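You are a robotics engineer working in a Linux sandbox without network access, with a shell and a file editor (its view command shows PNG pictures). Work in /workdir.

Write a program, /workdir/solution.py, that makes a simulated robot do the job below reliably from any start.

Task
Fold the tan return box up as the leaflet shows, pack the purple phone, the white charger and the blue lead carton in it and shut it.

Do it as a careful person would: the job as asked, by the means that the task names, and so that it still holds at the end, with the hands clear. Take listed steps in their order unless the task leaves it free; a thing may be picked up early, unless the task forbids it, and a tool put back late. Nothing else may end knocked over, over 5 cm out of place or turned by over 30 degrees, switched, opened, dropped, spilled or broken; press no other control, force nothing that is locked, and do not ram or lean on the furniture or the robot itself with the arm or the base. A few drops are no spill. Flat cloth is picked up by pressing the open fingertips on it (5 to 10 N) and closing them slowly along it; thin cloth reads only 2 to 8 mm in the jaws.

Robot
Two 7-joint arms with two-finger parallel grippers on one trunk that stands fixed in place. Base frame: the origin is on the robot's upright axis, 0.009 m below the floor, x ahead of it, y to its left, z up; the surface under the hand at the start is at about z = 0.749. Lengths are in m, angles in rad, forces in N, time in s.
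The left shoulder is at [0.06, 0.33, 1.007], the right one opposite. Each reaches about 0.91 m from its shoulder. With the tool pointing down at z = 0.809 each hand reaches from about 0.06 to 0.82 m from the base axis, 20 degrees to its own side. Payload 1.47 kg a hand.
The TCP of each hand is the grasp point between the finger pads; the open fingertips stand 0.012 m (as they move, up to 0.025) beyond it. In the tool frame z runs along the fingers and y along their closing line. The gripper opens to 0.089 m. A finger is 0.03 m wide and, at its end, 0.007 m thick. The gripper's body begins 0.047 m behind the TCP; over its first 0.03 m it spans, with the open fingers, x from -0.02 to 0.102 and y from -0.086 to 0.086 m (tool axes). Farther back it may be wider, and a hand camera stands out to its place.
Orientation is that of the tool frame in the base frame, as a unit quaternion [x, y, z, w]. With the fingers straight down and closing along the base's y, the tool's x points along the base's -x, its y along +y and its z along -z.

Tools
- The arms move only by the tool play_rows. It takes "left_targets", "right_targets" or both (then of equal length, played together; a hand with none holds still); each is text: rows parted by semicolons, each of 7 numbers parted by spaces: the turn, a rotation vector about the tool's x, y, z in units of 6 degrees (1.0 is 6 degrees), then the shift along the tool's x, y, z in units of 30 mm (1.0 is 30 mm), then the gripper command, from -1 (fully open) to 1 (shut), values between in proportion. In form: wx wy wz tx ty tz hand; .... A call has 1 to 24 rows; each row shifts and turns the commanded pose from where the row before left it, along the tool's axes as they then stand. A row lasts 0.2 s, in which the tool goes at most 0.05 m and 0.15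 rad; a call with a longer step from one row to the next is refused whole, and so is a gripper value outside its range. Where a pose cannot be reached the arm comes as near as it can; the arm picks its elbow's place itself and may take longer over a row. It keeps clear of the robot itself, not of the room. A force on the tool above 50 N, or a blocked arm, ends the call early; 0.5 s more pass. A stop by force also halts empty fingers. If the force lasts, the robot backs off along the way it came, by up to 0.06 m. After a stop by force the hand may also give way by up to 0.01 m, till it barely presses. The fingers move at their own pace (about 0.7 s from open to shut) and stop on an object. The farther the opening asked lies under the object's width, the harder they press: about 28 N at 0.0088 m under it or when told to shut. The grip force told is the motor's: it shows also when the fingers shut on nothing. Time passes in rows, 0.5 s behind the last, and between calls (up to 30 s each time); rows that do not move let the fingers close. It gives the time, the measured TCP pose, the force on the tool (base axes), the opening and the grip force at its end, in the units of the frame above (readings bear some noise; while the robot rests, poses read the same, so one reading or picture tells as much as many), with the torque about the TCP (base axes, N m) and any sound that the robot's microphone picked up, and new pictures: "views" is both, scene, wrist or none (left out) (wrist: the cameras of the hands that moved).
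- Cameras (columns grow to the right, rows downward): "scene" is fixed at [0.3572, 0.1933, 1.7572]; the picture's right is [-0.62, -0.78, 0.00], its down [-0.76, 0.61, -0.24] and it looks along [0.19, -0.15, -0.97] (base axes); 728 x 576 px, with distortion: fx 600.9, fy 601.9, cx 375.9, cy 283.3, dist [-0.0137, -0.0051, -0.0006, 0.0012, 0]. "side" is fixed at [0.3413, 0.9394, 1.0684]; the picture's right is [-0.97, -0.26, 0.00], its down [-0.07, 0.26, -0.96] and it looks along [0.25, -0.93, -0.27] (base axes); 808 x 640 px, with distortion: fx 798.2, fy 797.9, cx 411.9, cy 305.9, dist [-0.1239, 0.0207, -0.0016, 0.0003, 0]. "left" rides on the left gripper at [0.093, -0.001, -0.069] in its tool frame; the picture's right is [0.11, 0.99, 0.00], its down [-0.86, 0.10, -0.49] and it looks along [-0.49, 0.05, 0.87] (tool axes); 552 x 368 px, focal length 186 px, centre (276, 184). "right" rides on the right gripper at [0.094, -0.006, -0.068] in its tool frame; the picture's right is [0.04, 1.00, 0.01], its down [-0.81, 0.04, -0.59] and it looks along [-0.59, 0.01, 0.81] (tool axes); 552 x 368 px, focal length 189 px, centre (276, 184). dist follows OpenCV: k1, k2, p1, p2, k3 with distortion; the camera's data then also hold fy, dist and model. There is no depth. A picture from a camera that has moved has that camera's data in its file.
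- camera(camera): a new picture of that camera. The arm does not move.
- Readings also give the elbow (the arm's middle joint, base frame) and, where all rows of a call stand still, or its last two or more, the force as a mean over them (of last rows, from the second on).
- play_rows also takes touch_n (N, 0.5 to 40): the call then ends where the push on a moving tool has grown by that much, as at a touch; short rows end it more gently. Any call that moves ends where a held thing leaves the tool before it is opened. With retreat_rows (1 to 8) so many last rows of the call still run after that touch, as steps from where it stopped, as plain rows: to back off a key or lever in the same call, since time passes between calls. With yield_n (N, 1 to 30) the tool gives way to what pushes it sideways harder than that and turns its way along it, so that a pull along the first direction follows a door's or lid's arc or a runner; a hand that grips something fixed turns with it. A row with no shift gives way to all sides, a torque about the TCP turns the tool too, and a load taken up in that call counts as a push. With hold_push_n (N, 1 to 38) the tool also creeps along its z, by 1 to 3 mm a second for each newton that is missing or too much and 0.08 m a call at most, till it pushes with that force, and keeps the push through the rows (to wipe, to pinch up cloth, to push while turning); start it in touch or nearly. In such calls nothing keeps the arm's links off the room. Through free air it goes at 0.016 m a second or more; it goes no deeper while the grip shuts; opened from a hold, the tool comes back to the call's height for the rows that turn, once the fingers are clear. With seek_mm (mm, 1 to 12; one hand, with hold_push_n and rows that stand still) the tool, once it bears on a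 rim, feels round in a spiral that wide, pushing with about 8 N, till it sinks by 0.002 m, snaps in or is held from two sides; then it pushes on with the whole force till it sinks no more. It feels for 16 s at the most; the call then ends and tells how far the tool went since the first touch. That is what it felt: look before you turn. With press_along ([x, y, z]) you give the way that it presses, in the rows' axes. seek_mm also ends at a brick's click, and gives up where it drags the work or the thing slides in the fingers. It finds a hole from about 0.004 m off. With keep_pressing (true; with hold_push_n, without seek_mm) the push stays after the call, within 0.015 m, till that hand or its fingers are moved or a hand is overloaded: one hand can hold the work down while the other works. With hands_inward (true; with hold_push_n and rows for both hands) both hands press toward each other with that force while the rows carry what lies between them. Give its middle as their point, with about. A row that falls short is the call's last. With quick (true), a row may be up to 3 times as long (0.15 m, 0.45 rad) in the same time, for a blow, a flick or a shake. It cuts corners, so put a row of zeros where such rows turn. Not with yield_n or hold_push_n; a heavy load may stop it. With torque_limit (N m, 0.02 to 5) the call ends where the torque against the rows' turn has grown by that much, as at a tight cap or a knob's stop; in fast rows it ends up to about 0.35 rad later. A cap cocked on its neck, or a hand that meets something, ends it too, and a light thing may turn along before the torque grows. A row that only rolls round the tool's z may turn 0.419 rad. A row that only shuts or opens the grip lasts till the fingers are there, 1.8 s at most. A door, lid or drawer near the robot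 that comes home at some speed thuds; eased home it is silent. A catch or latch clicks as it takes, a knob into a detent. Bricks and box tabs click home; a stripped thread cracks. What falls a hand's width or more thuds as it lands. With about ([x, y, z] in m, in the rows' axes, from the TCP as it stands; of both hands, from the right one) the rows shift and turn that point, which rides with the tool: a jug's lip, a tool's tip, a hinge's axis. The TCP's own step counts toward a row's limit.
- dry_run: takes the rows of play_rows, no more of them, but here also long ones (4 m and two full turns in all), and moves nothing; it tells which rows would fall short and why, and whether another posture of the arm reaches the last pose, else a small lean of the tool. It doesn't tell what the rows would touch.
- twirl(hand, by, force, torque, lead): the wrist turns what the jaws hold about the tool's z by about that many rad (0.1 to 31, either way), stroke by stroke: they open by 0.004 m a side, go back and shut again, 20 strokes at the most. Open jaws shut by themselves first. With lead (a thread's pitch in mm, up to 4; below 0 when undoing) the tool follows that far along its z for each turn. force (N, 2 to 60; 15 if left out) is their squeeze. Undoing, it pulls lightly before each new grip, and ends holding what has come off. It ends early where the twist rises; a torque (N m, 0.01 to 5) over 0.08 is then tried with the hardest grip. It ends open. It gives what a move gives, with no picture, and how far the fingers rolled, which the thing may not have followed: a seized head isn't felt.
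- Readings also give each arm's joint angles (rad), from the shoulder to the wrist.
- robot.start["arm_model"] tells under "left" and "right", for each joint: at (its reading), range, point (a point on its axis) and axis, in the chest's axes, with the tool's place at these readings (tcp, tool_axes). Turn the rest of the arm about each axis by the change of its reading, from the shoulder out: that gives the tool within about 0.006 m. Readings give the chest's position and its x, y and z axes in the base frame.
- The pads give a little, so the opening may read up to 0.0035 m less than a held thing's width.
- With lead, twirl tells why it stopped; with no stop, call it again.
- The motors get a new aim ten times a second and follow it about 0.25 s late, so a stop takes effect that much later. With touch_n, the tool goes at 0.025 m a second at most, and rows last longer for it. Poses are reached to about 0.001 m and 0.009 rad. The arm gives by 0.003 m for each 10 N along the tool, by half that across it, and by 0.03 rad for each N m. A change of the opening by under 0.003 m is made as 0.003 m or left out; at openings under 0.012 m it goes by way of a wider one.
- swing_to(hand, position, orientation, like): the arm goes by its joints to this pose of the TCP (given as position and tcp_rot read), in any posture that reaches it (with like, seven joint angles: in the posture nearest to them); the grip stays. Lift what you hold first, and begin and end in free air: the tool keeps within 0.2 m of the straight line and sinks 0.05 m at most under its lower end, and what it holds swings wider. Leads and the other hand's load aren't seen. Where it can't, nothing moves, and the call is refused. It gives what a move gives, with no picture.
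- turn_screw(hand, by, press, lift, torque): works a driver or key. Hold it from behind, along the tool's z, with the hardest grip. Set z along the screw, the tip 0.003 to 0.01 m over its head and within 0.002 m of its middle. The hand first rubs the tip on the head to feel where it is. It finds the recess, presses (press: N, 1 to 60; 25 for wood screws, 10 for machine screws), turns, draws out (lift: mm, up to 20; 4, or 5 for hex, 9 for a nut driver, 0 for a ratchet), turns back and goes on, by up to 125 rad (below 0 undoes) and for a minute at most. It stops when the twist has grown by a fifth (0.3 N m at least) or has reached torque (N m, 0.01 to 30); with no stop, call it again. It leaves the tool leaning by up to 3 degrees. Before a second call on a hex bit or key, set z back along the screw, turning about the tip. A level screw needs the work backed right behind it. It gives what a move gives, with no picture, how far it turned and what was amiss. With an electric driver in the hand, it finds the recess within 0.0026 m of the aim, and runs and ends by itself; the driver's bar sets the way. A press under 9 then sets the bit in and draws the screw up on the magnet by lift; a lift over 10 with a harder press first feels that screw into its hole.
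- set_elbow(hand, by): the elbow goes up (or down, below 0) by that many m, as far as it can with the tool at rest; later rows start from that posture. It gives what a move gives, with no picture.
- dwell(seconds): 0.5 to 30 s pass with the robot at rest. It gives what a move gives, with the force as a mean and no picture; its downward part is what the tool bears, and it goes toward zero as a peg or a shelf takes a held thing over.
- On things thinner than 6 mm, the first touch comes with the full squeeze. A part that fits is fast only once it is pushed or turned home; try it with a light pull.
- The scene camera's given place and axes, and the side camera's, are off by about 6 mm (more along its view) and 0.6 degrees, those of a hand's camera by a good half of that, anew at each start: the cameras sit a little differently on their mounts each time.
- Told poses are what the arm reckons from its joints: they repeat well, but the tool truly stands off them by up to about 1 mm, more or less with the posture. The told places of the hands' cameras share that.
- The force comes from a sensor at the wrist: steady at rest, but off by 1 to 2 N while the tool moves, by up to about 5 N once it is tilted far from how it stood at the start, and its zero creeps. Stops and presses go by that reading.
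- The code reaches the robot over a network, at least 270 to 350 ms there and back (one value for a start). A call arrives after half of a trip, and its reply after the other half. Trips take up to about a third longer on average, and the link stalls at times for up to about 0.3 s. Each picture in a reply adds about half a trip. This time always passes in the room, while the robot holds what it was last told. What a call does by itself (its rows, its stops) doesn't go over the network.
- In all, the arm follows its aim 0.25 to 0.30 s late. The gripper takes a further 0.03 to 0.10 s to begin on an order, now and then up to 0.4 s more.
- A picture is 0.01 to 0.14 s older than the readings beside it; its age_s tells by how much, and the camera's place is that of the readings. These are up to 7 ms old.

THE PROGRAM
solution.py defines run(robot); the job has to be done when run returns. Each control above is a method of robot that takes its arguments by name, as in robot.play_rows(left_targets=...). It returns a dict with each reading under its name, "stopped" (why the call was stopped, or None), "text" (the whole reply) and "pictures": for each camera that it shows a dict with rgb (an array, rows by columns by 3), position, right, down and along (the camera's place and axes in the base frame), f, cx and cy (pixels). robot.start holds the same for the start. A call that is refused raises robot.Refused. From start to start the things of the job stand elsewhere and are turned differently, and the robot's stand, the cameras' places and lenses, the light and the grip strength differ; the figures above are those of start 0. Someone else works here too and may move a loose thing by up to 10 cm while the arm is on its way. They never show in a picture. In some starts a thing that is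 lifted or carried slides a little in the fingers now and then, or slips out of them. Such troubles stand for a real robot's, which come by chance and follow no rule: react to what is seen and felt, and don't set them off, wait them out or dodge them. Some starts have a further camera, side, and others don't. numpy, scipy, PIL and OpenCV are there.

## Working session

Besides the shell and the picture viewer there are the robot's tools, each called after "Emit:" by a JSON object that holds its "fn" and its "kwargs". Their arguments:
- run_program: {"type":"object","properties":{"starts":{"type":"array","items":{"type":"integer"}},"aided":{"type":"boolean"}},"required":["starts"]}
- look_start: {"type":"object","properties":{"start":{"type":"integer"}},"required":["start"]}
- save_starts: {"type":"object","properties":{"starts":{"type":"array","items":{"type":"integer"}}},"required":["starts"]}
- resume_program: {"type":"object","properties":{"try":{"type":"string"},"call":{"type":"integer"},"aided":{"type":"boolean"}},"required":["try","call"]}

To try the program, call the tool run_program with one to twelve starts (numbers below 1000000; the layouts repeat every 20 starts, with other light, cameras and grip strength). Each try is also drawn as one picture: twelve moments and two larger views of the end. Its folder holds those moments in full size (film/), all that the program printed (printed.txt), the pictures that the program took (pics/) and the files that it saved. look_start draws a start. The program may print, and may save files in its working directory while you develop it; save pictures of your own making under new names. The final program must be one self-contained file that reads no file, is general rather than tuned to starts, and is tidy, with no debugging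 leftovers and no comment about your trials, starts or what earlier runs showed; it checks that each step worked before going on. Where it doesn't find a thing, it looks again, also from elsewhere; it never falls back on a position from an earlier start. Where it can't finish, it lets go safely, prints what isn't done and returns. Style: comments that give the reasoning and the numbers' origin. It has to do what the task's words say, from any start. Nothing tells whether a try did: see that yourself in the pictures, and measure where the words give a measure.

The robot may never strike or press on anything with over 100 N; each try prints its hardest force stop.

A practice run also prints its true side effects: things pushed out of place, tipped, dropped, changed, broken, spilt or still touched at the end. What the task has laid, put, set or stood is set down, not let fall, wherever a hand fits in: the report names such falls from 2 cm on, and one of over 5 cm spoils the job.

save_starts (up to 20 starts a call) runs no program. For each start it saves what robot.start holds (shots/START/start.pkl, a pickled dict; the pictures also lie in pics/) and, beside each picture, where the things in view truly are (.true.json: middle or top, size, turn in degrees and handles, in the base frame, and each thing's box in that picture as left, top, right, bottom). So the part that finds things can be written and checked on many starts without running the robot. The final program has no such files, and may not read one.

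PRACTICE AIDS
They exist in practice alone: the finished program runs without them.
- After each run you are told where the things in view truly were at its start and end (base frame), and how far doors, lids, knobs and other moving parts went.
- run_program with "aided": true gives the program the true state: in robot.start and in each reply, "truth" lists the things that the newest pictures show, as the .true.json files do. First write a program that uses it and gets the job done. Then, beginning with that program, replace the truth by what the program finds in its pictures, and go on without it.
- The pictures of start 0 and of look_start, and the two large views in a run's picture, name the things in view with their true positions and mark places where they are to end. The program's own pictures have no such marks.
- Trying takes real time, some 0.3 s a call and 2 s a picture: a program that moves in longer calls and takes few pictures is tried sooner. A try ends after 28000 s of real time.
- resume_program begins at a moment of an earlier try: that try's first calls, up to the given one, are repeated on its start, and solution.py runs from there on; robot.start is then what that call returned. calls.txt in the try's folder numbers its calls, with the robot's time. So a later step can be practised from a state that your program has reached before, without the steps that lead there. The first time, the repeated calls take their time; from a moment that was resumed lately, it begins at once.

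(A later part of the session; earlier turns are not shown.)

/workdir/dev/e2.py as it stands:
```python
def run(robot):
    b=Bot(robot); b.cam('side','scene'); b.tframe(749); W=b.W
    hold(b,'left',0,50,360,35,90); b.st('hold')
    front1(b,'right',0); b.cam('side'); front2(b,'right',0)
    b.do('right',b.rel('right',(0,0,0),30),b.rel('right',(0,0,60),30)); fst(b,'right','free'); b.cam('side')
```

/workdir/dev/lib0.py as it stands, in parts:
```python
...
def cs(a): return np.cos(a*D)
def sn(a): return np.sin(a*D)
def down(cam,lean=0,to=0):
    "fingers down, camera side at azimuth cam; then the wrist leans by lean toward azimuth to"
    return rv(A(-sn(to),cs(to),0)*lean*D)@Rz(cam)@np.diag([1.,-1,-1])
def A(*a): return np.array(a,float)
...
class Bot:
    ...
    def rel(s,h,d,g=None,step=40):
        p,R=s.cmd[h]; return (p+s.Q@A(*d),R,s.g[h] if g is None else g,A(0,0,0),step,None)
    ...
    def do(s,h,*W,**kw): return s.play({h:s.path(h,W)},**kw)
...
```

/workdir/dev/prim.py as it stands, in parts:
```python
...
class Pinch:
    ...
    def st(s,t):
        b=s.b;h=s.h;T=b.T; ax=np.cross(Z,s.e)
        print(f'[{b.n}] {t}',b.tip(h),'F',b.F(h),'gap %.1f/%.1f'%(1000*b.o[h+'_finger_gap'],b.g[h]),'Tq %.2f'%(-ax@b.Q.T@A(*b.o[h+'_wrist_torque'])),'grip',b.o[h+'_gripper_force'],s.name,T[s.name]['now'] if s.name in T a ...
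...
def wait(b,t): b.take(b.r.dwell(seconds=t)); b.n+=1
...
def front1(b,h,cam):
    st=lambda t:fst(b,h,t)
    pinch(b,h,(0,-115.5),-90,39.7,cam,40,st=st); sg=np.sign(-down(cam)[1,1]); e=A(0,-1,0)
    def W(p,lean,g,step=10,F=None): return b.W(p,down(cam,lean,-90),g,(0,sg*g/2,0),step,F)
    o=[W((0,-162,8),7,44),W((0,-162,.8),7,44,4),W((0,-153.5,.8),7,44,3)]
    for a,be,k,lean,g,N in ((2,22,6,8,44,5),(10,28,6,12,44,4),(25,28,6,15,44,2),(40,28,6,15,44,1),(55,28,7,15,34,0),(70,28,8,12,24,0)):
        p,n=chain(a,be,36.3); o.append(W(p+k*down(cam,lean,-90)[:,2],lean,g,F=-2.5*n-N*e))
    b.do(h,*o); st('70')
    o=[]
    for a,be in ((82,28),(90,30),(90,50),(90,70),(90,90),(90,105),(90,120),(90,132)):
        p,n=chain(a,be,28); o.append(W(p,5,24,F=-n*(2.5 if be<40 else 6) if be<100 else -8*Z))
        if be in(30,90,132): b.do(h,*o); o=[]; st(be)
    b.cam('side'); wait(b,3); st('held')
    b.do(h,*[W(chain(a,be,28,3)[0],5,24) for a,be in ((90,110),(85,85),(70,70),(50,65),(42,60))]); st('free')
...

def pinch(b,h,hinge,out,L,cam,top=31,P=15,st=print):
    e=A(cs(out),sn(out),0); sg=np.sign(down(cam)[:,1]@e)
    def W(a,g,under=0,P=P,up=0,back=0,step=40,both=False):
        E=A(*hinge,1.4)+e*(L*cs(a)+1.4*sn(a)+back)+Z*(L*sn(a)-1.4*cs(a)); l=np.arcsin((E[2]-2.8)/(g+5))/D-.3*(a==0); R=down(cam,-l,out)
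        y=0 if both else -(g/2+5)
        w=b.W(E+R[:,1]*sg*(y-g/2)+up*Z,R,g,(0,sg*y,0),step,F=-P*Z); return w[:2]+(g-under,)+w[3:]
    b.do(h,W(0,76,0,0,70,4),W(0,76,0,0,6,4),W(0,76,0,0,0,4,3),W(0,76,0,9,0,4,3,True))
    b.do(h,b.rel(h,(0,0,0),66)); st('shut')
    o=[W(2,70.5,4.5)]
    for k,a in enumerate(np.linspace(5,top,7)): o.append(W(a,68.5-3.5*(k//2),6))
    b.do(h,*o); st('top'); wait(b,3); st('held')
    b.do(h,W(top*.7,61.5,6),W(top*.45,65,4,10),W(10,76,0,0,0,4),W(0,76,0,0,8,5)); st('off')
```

View /workdir/dev/a.png

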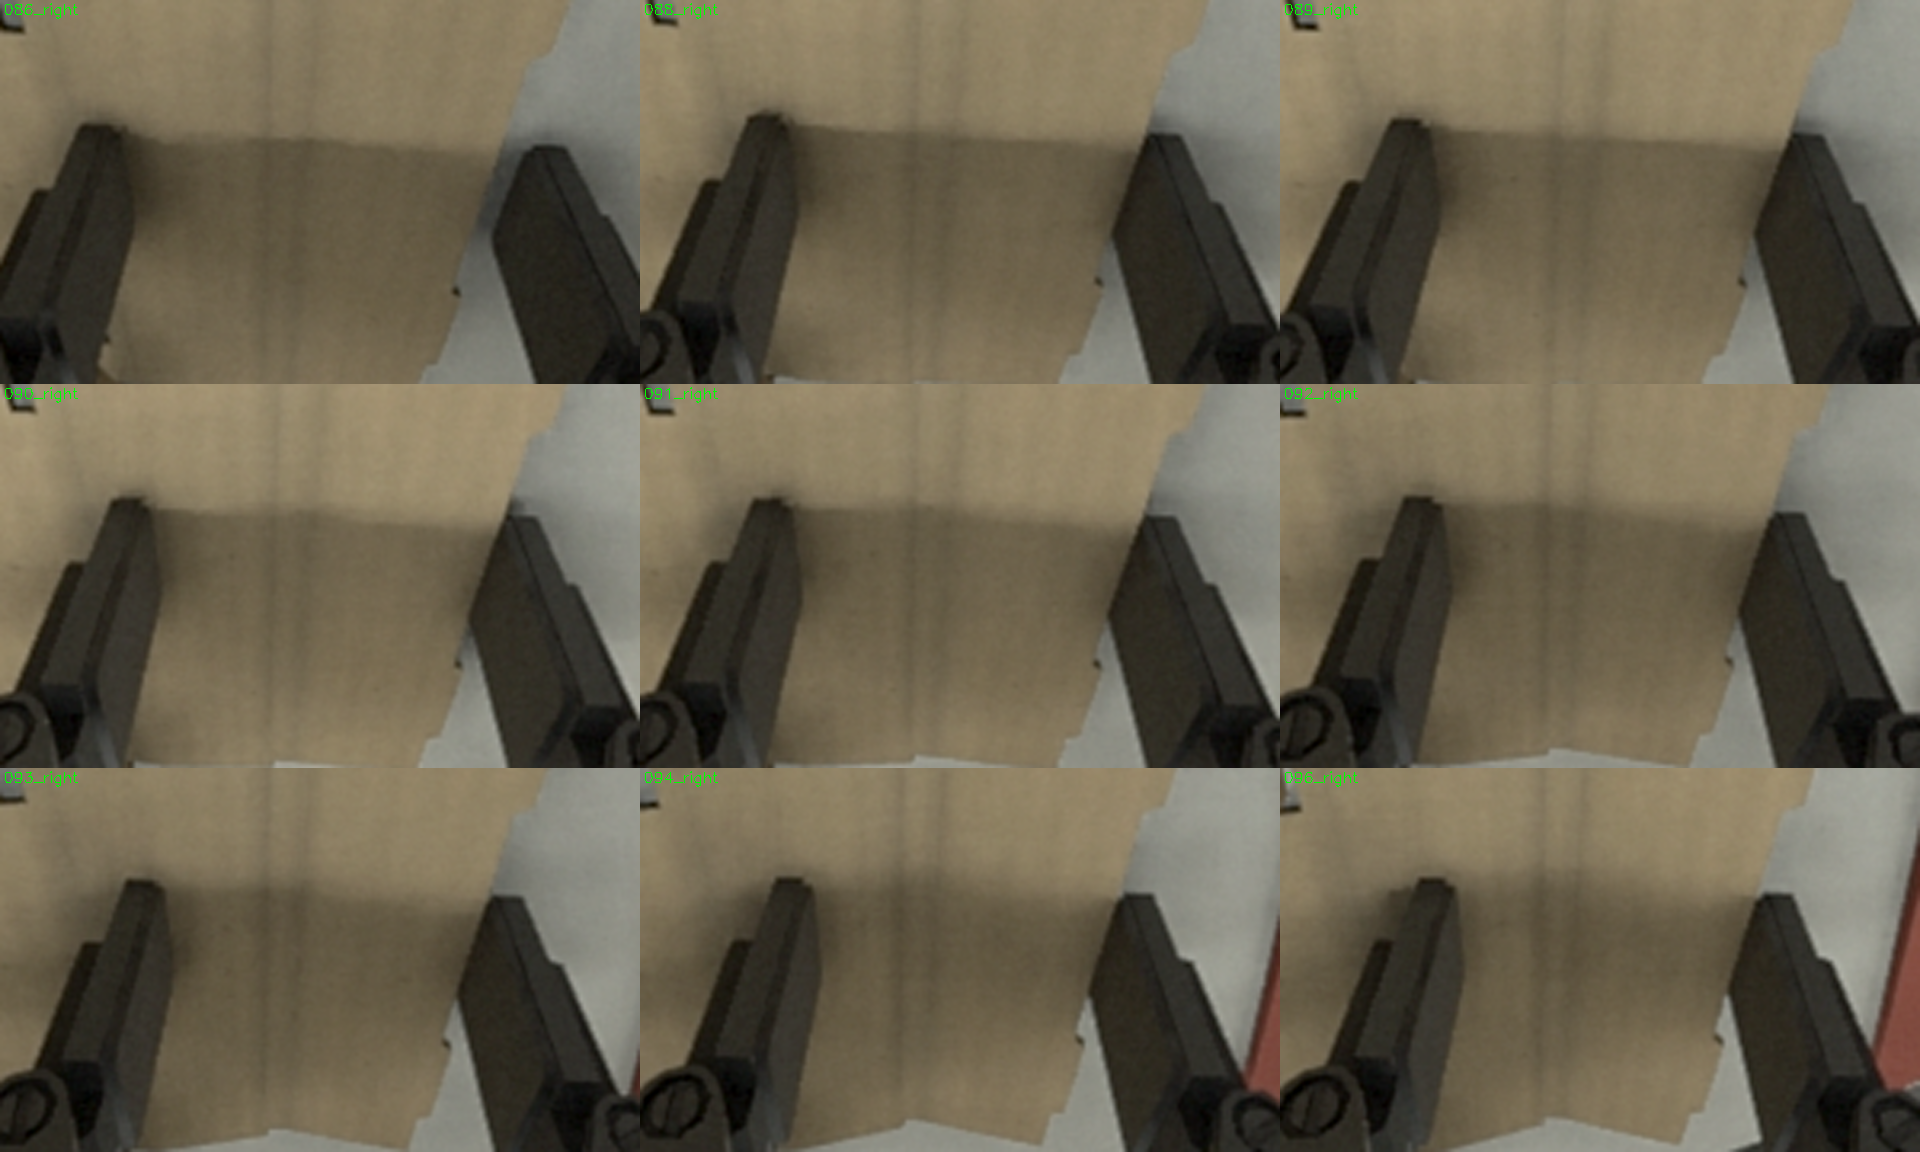

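```bash
cd /workdir && python3 - <<'E'
s=open('dev/prim.py').read()
s=s[:s.index('def pinch(')]
s+='''
def pinch(b,h,hinge,out,L,cam,rise=19,P=26,st=print,strokes=1):
    e=A(cs(out),sn(out),0); sg=np.sign(down(cam)[:,1]@e)
    def W(z,g,under=0,P=P,up=0,back=0,step=40,both=False,N=0):
        a=np.arcsin((z+k0)/L)/D
        E=A(*hinge,z)+e*(L*cs(a)+1.4*sn(a)+back); l=np.arcsin((z-2.8)/(g+5))/D-.3*(z==0); R=down(cam,-l,out)
        y=0 if both else -(g/2+5)
        w=b.W(E+R[:,1]*sg*(y-g/2)+up*Z,R,g,(0,sg*y,0),step,F=-P*Z-N*e); return w[:2]+(g-under,)+w[3:]
    for i in range(strokes):
        k0=3.5*i
        b.do(h,*[W(0,80,0,0,70,4)][i:],W(0,80,0,0,6,4),W(0,80,0,0,0,4,3),W(0,80,0,10,0,4,3,True))
        b.do(h,b.rel(h,(0,0,0),70)); st('shut')
        o=[W(1.2,76.5,6.5)]+[W(rise*f,73-3.3*k,6.3,N=3) for k,f in enumerate((.25,.55,.8,1))]
        b.do(h,*o); st('top'); wait(b,3); st('held')
        if b.o[h+'_gripper_force']<8: raise RuntimeError('lost')
        b.do(h,W(rise*.65,65,5,20),W(rise*.4,67,3,10),W(5,76,0,0,0,4),W(0,80,0,0,8,5)); st('off')
'''
s=s.replace("39.7,cam,40,st=st)","39.7,cam,20,st=st,strokes=2)")
s=s.replace("((2,22,6,8,44,5),(10,28,6,12,44,4)","((2,18,5,8,44,3),(10,26,5,12,44,3)").replace("W((0,-153.5,.8),7,44,3)","W((0,-154,.8),7,44,3)")
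s=s.replace("b.do(h,*o); st('70')","b.do(h,*o); st('70'); assert b.T['front wall']['now']>30")
open('dev/prim.py','w').write(s)
E
sed -i "s/hold(b,'left',0,50,360,35,90)/hold(b,'left',0,50,360,35,90,F=36)/" dev/e2.py; sed -i "s/b.cam('side')/b.cam('right')/g" dev/prim.py
cat dev/lib0.py dev/prim.py dev/e2.py > solution.py
```

```text
(no output)
```

Emit:
{"fn": "resume_program", "kwargs": {"try": "017_start0", "call": 57, "aided": true}}

```text
start 0: the program crashed; ended at 184 s after 14 calls; force stops 0; side effects: return box is still touched; picture: runs/021_start0/film.png
truly, at the start (base frame, m): tan return box middle [0.558, 0.165, 0.751], turned 2.0 degrees; purple phone middle [0.631, -0.121, 0.784], turned 4.0 degrees; tan return box inside top [0.558, 0.166, 0.752], turned 2.0 degrees; white charger middle [0.559, -0.155, 0.766], turned 148.0 degrees; blue lead carton middle [0.484, -0.155, 0.765], turned 112.0 degrees; tan return box back wall middle [0.555, 0.258, 0.751], turned to -0.0 degrees (shut 90.0, open 0.0); tan return box right back ear middle [0.668, 0.26, 0.751], turned to 0.0 degrees (shut 90.0, open 0.0); tan return box lid middle [0.553, 0.346, 0.751], turned to 0.0 degrees (shut 90.0, open 0.0); tan return box right lid wing middle [0.656, 0.351, 0.751], turned to 0.0 degrees (shut 90.0, open 0.0); tan return box right side middle [0.671, 0.168, 0.751], turned to 0.0 degrees (shut 90.0, open 0.0); tan return box left back ear middle [0.443, 0.254, 0.751], turned to 0.0 degrees (shut 90.0, open 0.0); red job board middle [0.564, -0.139, 0.762], turned -74.0 degrees; tan return box left lid wing middle [0.449, 0.345, 0.751], turned to 0.0 degrees (shut 90.0, open 0.0); tan return box lid flap middle [0.55, 0.429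, 0.751], turned to 0.0 degrees (shut 90.0, open 0.0); tan return box left side middle [0.445, 0.161, 0.751], turned to 0.0 degrees (shut 90.0, open 0.0); tan return box front wall middle [0.561, 0.071, 0.751], turned to -0.0 degrees (shut 90.0, open 0.0)
truly, at the end (base frame, m): tan return box middle [0.557, 0.165, 0.751], turned 1.0 degrees; purple phone middle [0.631, -0.121, 0.784], turned 4.0 degrees; tan return box inside top [0.557, 0.167, 0.752], turned 1.0 degrees; white charger middle [0.559, -0.155, 0.766], turned 148.0 degrees; blue lead carton middle [0.484, -0.155, 0.765], turned 112.0 degrees; tan return box back wall middle [0.555, 0.259, 0.751], turned to 0.0 degrees (shut 90.0, open 0.0); tan return box left back ear middle [0.477, 0.236, 0.775], turned to 86.1 degrees (shut 90.0, open 0.0); tan return box right back ear middle [0.635, 0.239, 0.776], turned to 87.9 degrees (shut 90.0, open 0.0); tan return box front wall middle [0.559, 0.072, 0.751], turned to 1.1 degrees (shut 90.0, open 0.0); tan return box left front ear middle [0.482, 0.091, 0.776], turned to 86.5 degrees (shut 90.0, open 0.0); tan return box wall top middle [0.56, 0.05, 0.752], turned to 1.4 degrees (shut 90.0, open 0.0); tan return box right front ear middle [0.637, 0.096, 0.776], turned to 89.5 degrees (shut 90.0, open 0.0); tan return box inner wall middle [0.56, 0.028, 0.754], turned to 3.8 degrees (shut 90.0, open 0.0); tan return box left side middle [0.457, 0.163, 0.769], turned to 73.3 degrees (shut 90.0, open 0.0); tan return box right side middle [0.657, 0.168, 0.769], turned to 71.0 degrees (shut 90.0, open 0.0); tan return box lid middle [0.553, 0.347, 0.751], turned to -0.0 degrees (shut 90.0, open 0.0)
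truly, parts that move: tan return box back wall turns from 90 (shut) to 0 (open) degrees: -0 at the start, -0 to -0 on the way, 0 at the end; tan return box right back ear turns from 90 (shut) to 0 (open) degrees: 0 at the start, 0 to 87.9 on the way, 87.9 at the end; tan return box lid turns from 90 (shut) to 0 (open) degrees: 0 at the start, 0 to 0 on the way, -0 at the end; tan return box right lid wing turns from 90 (shut) to 0 (open) degrees: 0 at the start, 0 to 0 on the way, 0 at the end; tan return box right side turns from 90 (shut) to 0 (open) degrees: 0 at the start, 0 to 71 on the way, 71 at the end; tan return box left back ear turns from 90 (shut) to 0 (open) degrees: 0 at the start, 0 to 86.1 on the way, 86.1 at the end; tan return box left lid wing turns from 90 (shut) to 0 (open) degrees: 0 at the start, 0 to 0 on the way, 0 at the end; tan return box lid flap turns from 90 (shut) to 0 (open) degrees: 0 at the start, 0 to 0 on the way, 0 at the end
frame [557. 165. 749.] 1.19
[3] hold t=155.1 l:[-0.3 46.   3.5] F[-1.8  0.2 31.6] g0.0 r:[ -38.9 -141.1   73.6] F[-0.4  0.7  0.7] g0.0 LBE=86 LFE=86 LS=73 RBE=88 RFE=90 RS=71 | box [0. 0. 2.] 1.0 0 
[5] shut [  -0.3 -117.8    1.3] F [-1.7 -0.6 12.5] gap 72.9/70.0 grip 6.4 ABC 0 -0 0 S 73 71 E 86 90 [0. 0.] 1.0
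[6] top [  -0.4 -119.    11.5] F [ 0.9 -1.8 24.7] gap 62.7/56.8 grip 16.6 ABC -0 15 14 S 73 71 E 86 90 [0. 0.] 1.0
[7] held [  -0.4 -119.4   11.2] F [ 1.6 -1.1 24.3] gap 62.4/56.8 grip 16.3 ABC -0 14 14 S 73 71 E 86 90 [0. 0.] 1.0
[8] off [  -0.3 -120.1   10. ] F [-0.3 -0.4 -0.1] gap 79.9/80.0 grip 0.1 ABC -0 0 -0 S 73 71 E 86 90 [0. 0.] 1.0
[10] shut [  -0.5 -118.4    1.3] F [-1.2  0.  12.9] gap 71.9/70.0 grip 5.9 ABC -0 0 0 S 73 71 E 86 90 [0. 0.] 1.0
[11] top [  -0.6 -119.2   11.5] F [-1.2 -5.  25.8] gap 62.4/56.8 grip 18.0 ABC -0 15 15 S 73 71 E 86 90 [0. 0.] 1.0
[12] held [  -0.7 -119.2   11.2] F [-1.1 -4.9 26. ] gap 62.4/56.8 grip 18.3 ABC -0 14 15 S 73 71 E 86 90 [0. 0.] 1.0
[13] off [   0.  -119.7   10.4] F [-0.5 -0.2  0.1] gap 79.9/80.0 grip 0.2 ABC 0 -1 1 S 73 71 E 86 90 [0. 0.] 1.0
[14] 70 [  0.1 -68.8  76.3] F [-0.3 -0.1  0.7] gap 24.1/24.0 grip 0.0 ABC 1 1 4 S 73 71 E 86 90 [0. 0.] 1.0
Traceback (most recent call last):
  File "solution.py", line 240, in run
    front1(b,'right',0); b.cam('side'); front2(b,'right',0)
    ~~~~~~^^^^^^^^^^^^^
  File "solution.py", line 202, in front1
    b.do(h,*o); st('70'); assert b.T['front wall']['now']>30
                                 ^^^^^^^^^^^^^^^^^^^^^^^^^^^
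AssertionError
```

```bash
cd /workdir && ls && cat dev/lib0.py
```

```text
dev
p
pics
runs
shots
solution.py
start0
v
import numpy as np, cv2, time, pickle, re
from scipy.spatial.transform import Rotation as Rot
np.set_printoptions(precision=1,suppress=True,linewidth=200)
D=np.pi/180
def rv(v): return Rot.from_rotvec(v).as_matrix()
def lg(R): return Rot.from_matrix(R).as_rotvec()
def Rz(a): return rv([0,0,a*D])
def Rx(a): return rv([a*D,0,0])
def Ry(a): return rv([0,a*D,0])
def cs(a): return np.cos(a*D)
def sn(a): return np.sin(a*D)
def down(cam,lean=0,to=0):
    "fingers down, camera side at azimuth cam; then the wrist leans by lean toward azimuth to"
    return rv(A(-sn(to),cs(to),0)*lean*D)@Rz(cam)@np.diag([1.,-1,-1])
def A(*a): return np.array(a,float)
def reach(g): return np.sqrt(55**2-(g/2-9.2)**2)-29.4
MODEL={'left': {'at': [2.17154, -0.76149, -1.60972, 1.6448, -0.7648, 1.48911, -2.51694], 'range': [[-3.05433, 3.05433], [-2.02458, 2.05949], [-3.05433, 3.05433], [-0.05236, 3.15905], [-3.05433, 3.05433], [-1.65806, 3.10669], [-3.05433, 3.05433]], 'point': [[0.06, 0.33, 0.0], [0.06, 0.33, 0.0], [0.1743, 0.4968, 0.2121], [0.2184, 0.4684, 0.2106], [0.5305, 0.3099, 0.2389], [0.5305, 0.3099, 0.2389], [0.5923, 0.2655, 0.142]], 'axis': [[0.0, 0.0, -1.0], [0.8249, -0.5652, 0.0], [-0.39, -0.5693, -0.7238], [0.3766, 0.6186, -0.6895], [-0.8092, 0.5821, 0.0803], [0.584, 0.8117, 0.0008], [-0.0016, 0.0001, 1.0]], 'slides': [False, False, False, False, False, False, False], 'tcp': [0.5926, 0.2655, -0.0078], 'tool_axes': [[-1.0, -0.0009, -0.0016], [-0.0009, 1.0, -0.0001], [0.0016, -0.0001, -1.0]]}, 'right': {'at': [0.97232, -0.17558, -0.46164, 2.06699, -0.08255, 1.2329, -2.5974], 'range': [[-3.05433, 3.05433], [-2.02458, 2.05949], [-3.05433, 3.05433], [-0.05236, 3.15905], [-3.05433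, 3.05433], [-1.65806, 3.10669], [-3.05433, 3.05433]], 'point': [[0.06, -0.33, 0.0], [0.06, -0.33, 0.0], [0.0312, -0.3723, 0.2885], [0.0766, -0.3472, 0.2967], [0.3782, -0.1721, 0.2562], [0.3782, -0.1721, 0.2562], [0.4433, -0.1327, 0.1592]], 'axis': [[0.0, 0.0, 1.0], [-0.8262, 0.5633, 0.0], [-0.0984, -0.1443, 0.9846], [-0.4928, 0.8667, 0.0778], [0.8072, 0.4887, -0.3312], [-0.5179, 0.8554, -0.0001], [0.0003, 0.0001, -1.0]], 'slides': [False, False, False, False, False, False, False], 'tcp': [0.4433, -0.1327, 0.0094], 'tool_axes': [[-1.0, -0.0002, -0.0003], [-0.0002, 1.0, 0.0001], [0.0003, 0.0001, -1.0]]}}
def fk(m,q):
    R=np.eye(3);t=np.zeros(3);ax=[];pt=[]
    for a,p,d in zip(m['axis'],m['point'],np.array(q)-m['at']):
        a=R@a;p=R@p+t;ax.append(a);pt.append(p); S=rv(a*d); R=S@R; t=S@(t-p)+p
    x=R@m['tcp']+t; ax=np.array(ax)
    return x,np.vstack([np.cross(ax,x-np.array(pt)).T,ax.T])
def split(h,R):
    z=-R[:,2]; ax=np.cross([0,0,1],z); n=np.linalg.norm(ax); t=ax/n*np.arctan2(n,z[2]) if n>1e-9 else ax*0
    x=rv(-t)@R[:,0]; c=np.arctan2(x[1],x[0])/D; lo=150 if h=='left' else -150
    return (c-lo)%360+lo,t

H=('left','right')
class Bot:
    "all in mm; waypoints in the box frame (z=0 table)"
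    def __init__(s,robot):
        s.r=robot; s.T={}; s.log=[]; s.o=robot.start; s.take(robot.start)
        if 'left_position' not in s.o: s.take(robot.dwell(seconds=.5))
        s.g={h:1000*s.o[h+'_finger_gap'] if s.o[h+'_gripper_force']<5 else 0 for h in H}
        s.cmd={h:s.pose(h) for h in H}; s.n=0; s.O=A(0,0,0); s.Q=np.eye(3)
    def frame(s,x,y,z,yaw): s.O=A(x,y,z); s.Q=Rz(yaw)
    def tframe(s,z=None):
        b=s.T['box']; c=A(*b['centre'])*1000; y=b['yaw']; num=0;den=0
        for n,q in (('back wall',(0,74.1)),('front wall',(0,-74.1)),('left side',(-94,0)),('right side',(94,0))):
            if n in s.T and s.T[n]['k']==b['k']:
                d=Rz(y).T@(A(*s.T[n]['pivot'])*1000-c); num+=q[0]*d[1]-q[1]*d[0]; den+=q[0]*d[0]+q[1]*d[1]
        if den: y+=np.clip(np.arctan2(num,den)/D,-.5,.5)
        s.frame(c[0],c[1],s.O[2] if z is None else z,y); print('frame',s.O,round(y,2))
    def take(s,o):
        if 'left_position' in o: s.o=o
        s.k=getattr(s,'k',0)+1
        for t in o.get('truth',[]) or []:
            s.T[t['name'].replace('tan return box ','').replace('tan return ','')]=dict(t,k=s.k)
        return o
    def pose(s,h): return 1000*np.array(s.o[h+'_position']),Rot.from_quat(s.o[h+'_tcp_rot']).as_matrix()
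    def F(s,h): return s.Q.T@np.array(s.o[h+'_wrist_force'])
    def W(s,p,R,g=0,at=(0,0,0),step=40,F=None):
        "waypoint: the point 'at' (tool axes, from the middle of the fingertips) lies at p"
        R=s.Q@R; return (s.O+s.Q@A(*p),R,g,A(*at)+A(0,0,reach(g)),step,None if F is None else s.Q@A(*F))
    def tip(s,h,at=(0,0,0),cmd=False):
        p,R=s.cmd[h] if cmd else s.pose(h); return s.Q.T@(p+R@(A(*at)+A(0,0,reach(s.g[h] if cmd else 1000*s.o[h+'_finger_gap'])))-s.O)
    def rel(s,h,d,g=None,step=40):
        p,R=s.cmd[h]; return (p+s.Q@A(*d),R,s.g[h] if g is None else g,A(0,0,0),step,None)
    def play(s,paths,**kw):
        n=max(map(len,paths.values()))
        for i in range(0,n,24):
            a={}; seg={}
            for h,P in paths.items():
                P=P+[P[-1]]*(n-len(P)); p,R=s.cmd[h]; rows=[]; seg[h]=[(p,R)]
                for q,Q,g in P[i:i+24]:
                    rows.append(' '.join('%.5f'%x for x in [*lg(R.T@Q)/(6*D),*R.T@(q-p)/30,np.clip(1-2*g/88.8,-1,1)])); p,R=q,Q; s.g[h]=g; seg[h].append((p,R))
                a[h+'_targets']=';'.join(rows); s.cmd[h]=(p,R)
            s.take(s.r.play_rows(**a,**kw)); s.n+=1
            extra=[l for l in s.o['text'].split('\n') if not re.match(r'(time_s|left_|right_|chest|(left|right) joints allow)',l) and l!=s.o['stopped']]
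            if extra: print('   note:',extra)
            if s.o['stopped']:
                print('   stopped:',s.o['stopped'][:32] if 'as much as was asked' in s.o['stopped'] else s.o['stopped'])
                for h in paths:
                    m=s.pose(h)[0]; best=None
                    for (p,R),(q,Q) in zip(seg[h],seg[h][1:]):
                        t=np.clip((m-p)@(q-p)/max((q-p)@(q-p),1e-9),0,1); c=(p+t*(q-p),R@rv(t*lg(R.T@Q)))
                        e=np.linalg.norm(c[0]-m)+100*np.linalg.norm(lg(c[1].T@s.pose(h)[1]))
                        if best is None or e<best[0]: best=(e,c)
                    s.cmd[h]=best[1] if "row's line" in s.o['stopped'] else s.pose(h)
                if 'left the tool' in s.o['stopped'] and not getattr(s,'carry',0):
                    k=i+int(re.search(r'row (\d+)',s.o['stopped'])[1]) if 'row ' in s.o['stopped'][:20] else i+24
                    rest={}
                    for h,P in paths.items():
                        P=P[min(k,len(P)-1):]; q,Q,g=P[0]; rest[h]=s.path(h,[(q,Q,g,A(0,0,0),30,None)])+P[1:]
                    return s.play(rest,**kw)
                break
        s.log.append(({k:v for k,v in s.o.items() if k not in('pictures',)},dict(s.cmd),list(paths),kw)); pickle.dump(s.log,open('log.pkl','wb'))
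        for h in paths:
            e=s.pose(h)[0]-s.cmd[h][0]
            if np.linalg.norm(e)>2.5 and np.linalg.norm(s.F(h))<2.5: print('   off',h,e)
        return s.o
    def give(s,h,R,at,F):
        x,J=fk(MODEL[h],s.o[h+'_joint angles']); w=np.r_[F,np.cross(R@at/1000,F)]; z=R[:,2]
        Jt=np.vstack([np.cross(np.eye(3),x+[0,0,1.0]).T,np.eye(3)])
        d=J@(J.T@w/A(1540,1210,915,645,430,720,230))+Jt@(Jt.T@w/A(10700,10700,4870))+np.r_[z*(z@F)/3990+(F-z*(z@F))/11090,w[3:]/31.3]
        return d[:3]*1000,d[3:]
    def path(s,h,W,turn=.13):
        p,R=s.cmd[h]; out=[]
        for q,Q,g,at,step,F in W:
            if F is not None:
                d,r=s.give(h,Q,at,F); q=q-Q@at+d; Q=rv(r)@Q; q=q+Q@at
            (c0,t0),(c1,t1)=split(h,R),split(h,Q); ang=np.hypot((c1-c0)*D,np.linalg.norm(t1-t0))
            a=p+R@at; n=max(1,int(np.ceil(max(np.linalg.norm(q-a)/step,(np.linalg.norm(q-a)+ang*np.linalg.norm(at))/48,ang/turn)-1e-6)))
            while 1:
                o=[(p,R,g)]
                for k in np.arange(1,n+1)/n:
                    Rk=rv(t0+(t1-t0)*k)@down(c0+(c1-c0)*k); o.append((a+(q-a)*k-Rk@at,Rk,g))
                if max(np.linalg.norm(lg(x[1].T@y[1])) for x,y in zip(o,o[1:]))<.148: break
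                n+=1
            out+=o[1:]; p,R=out[-1][:2]
        return out
    def go(s,left=None,right=None,**kw):
        return s.play({h:s.path(h,W) for h,W in(('left',left),('right',right)) if W},**kw)
    def do(s,h,*W,**kw): return s.play({h:s.path(h,W)},**kw)
    def cam(s,*cs):
        for c in cs: s.take(s.r.camera(camera=c)); s.n+=1; s.k-=1
        s.k+=1
    def st(s,tag=''):
        ab=lambda n:''.join(w[0] for w in n.split()).upper() if n!='lid' else 'LID'
        b=s.T['box']
        print(f'[{s.n}] {tag} t={s.o["time_s"]}',*[f'{h[0]}:{s.tip(h)} F{s.F(h)} g{1000*s.o[h+"_finger_gap"]:.1f}' for h in H],
          ' '.join(f'{ab(n)}={t["now"]:.0f}' for n,t in sorted(s.T.items()) if 'now' in t and t['k']==s.k and abs(t['now'])>.5), '| box',s.Q.T@(A(*b['centre'])*1000-s.O),b['yaw'],b['tilt'],'' if b['k']==s.k else 'old')
```

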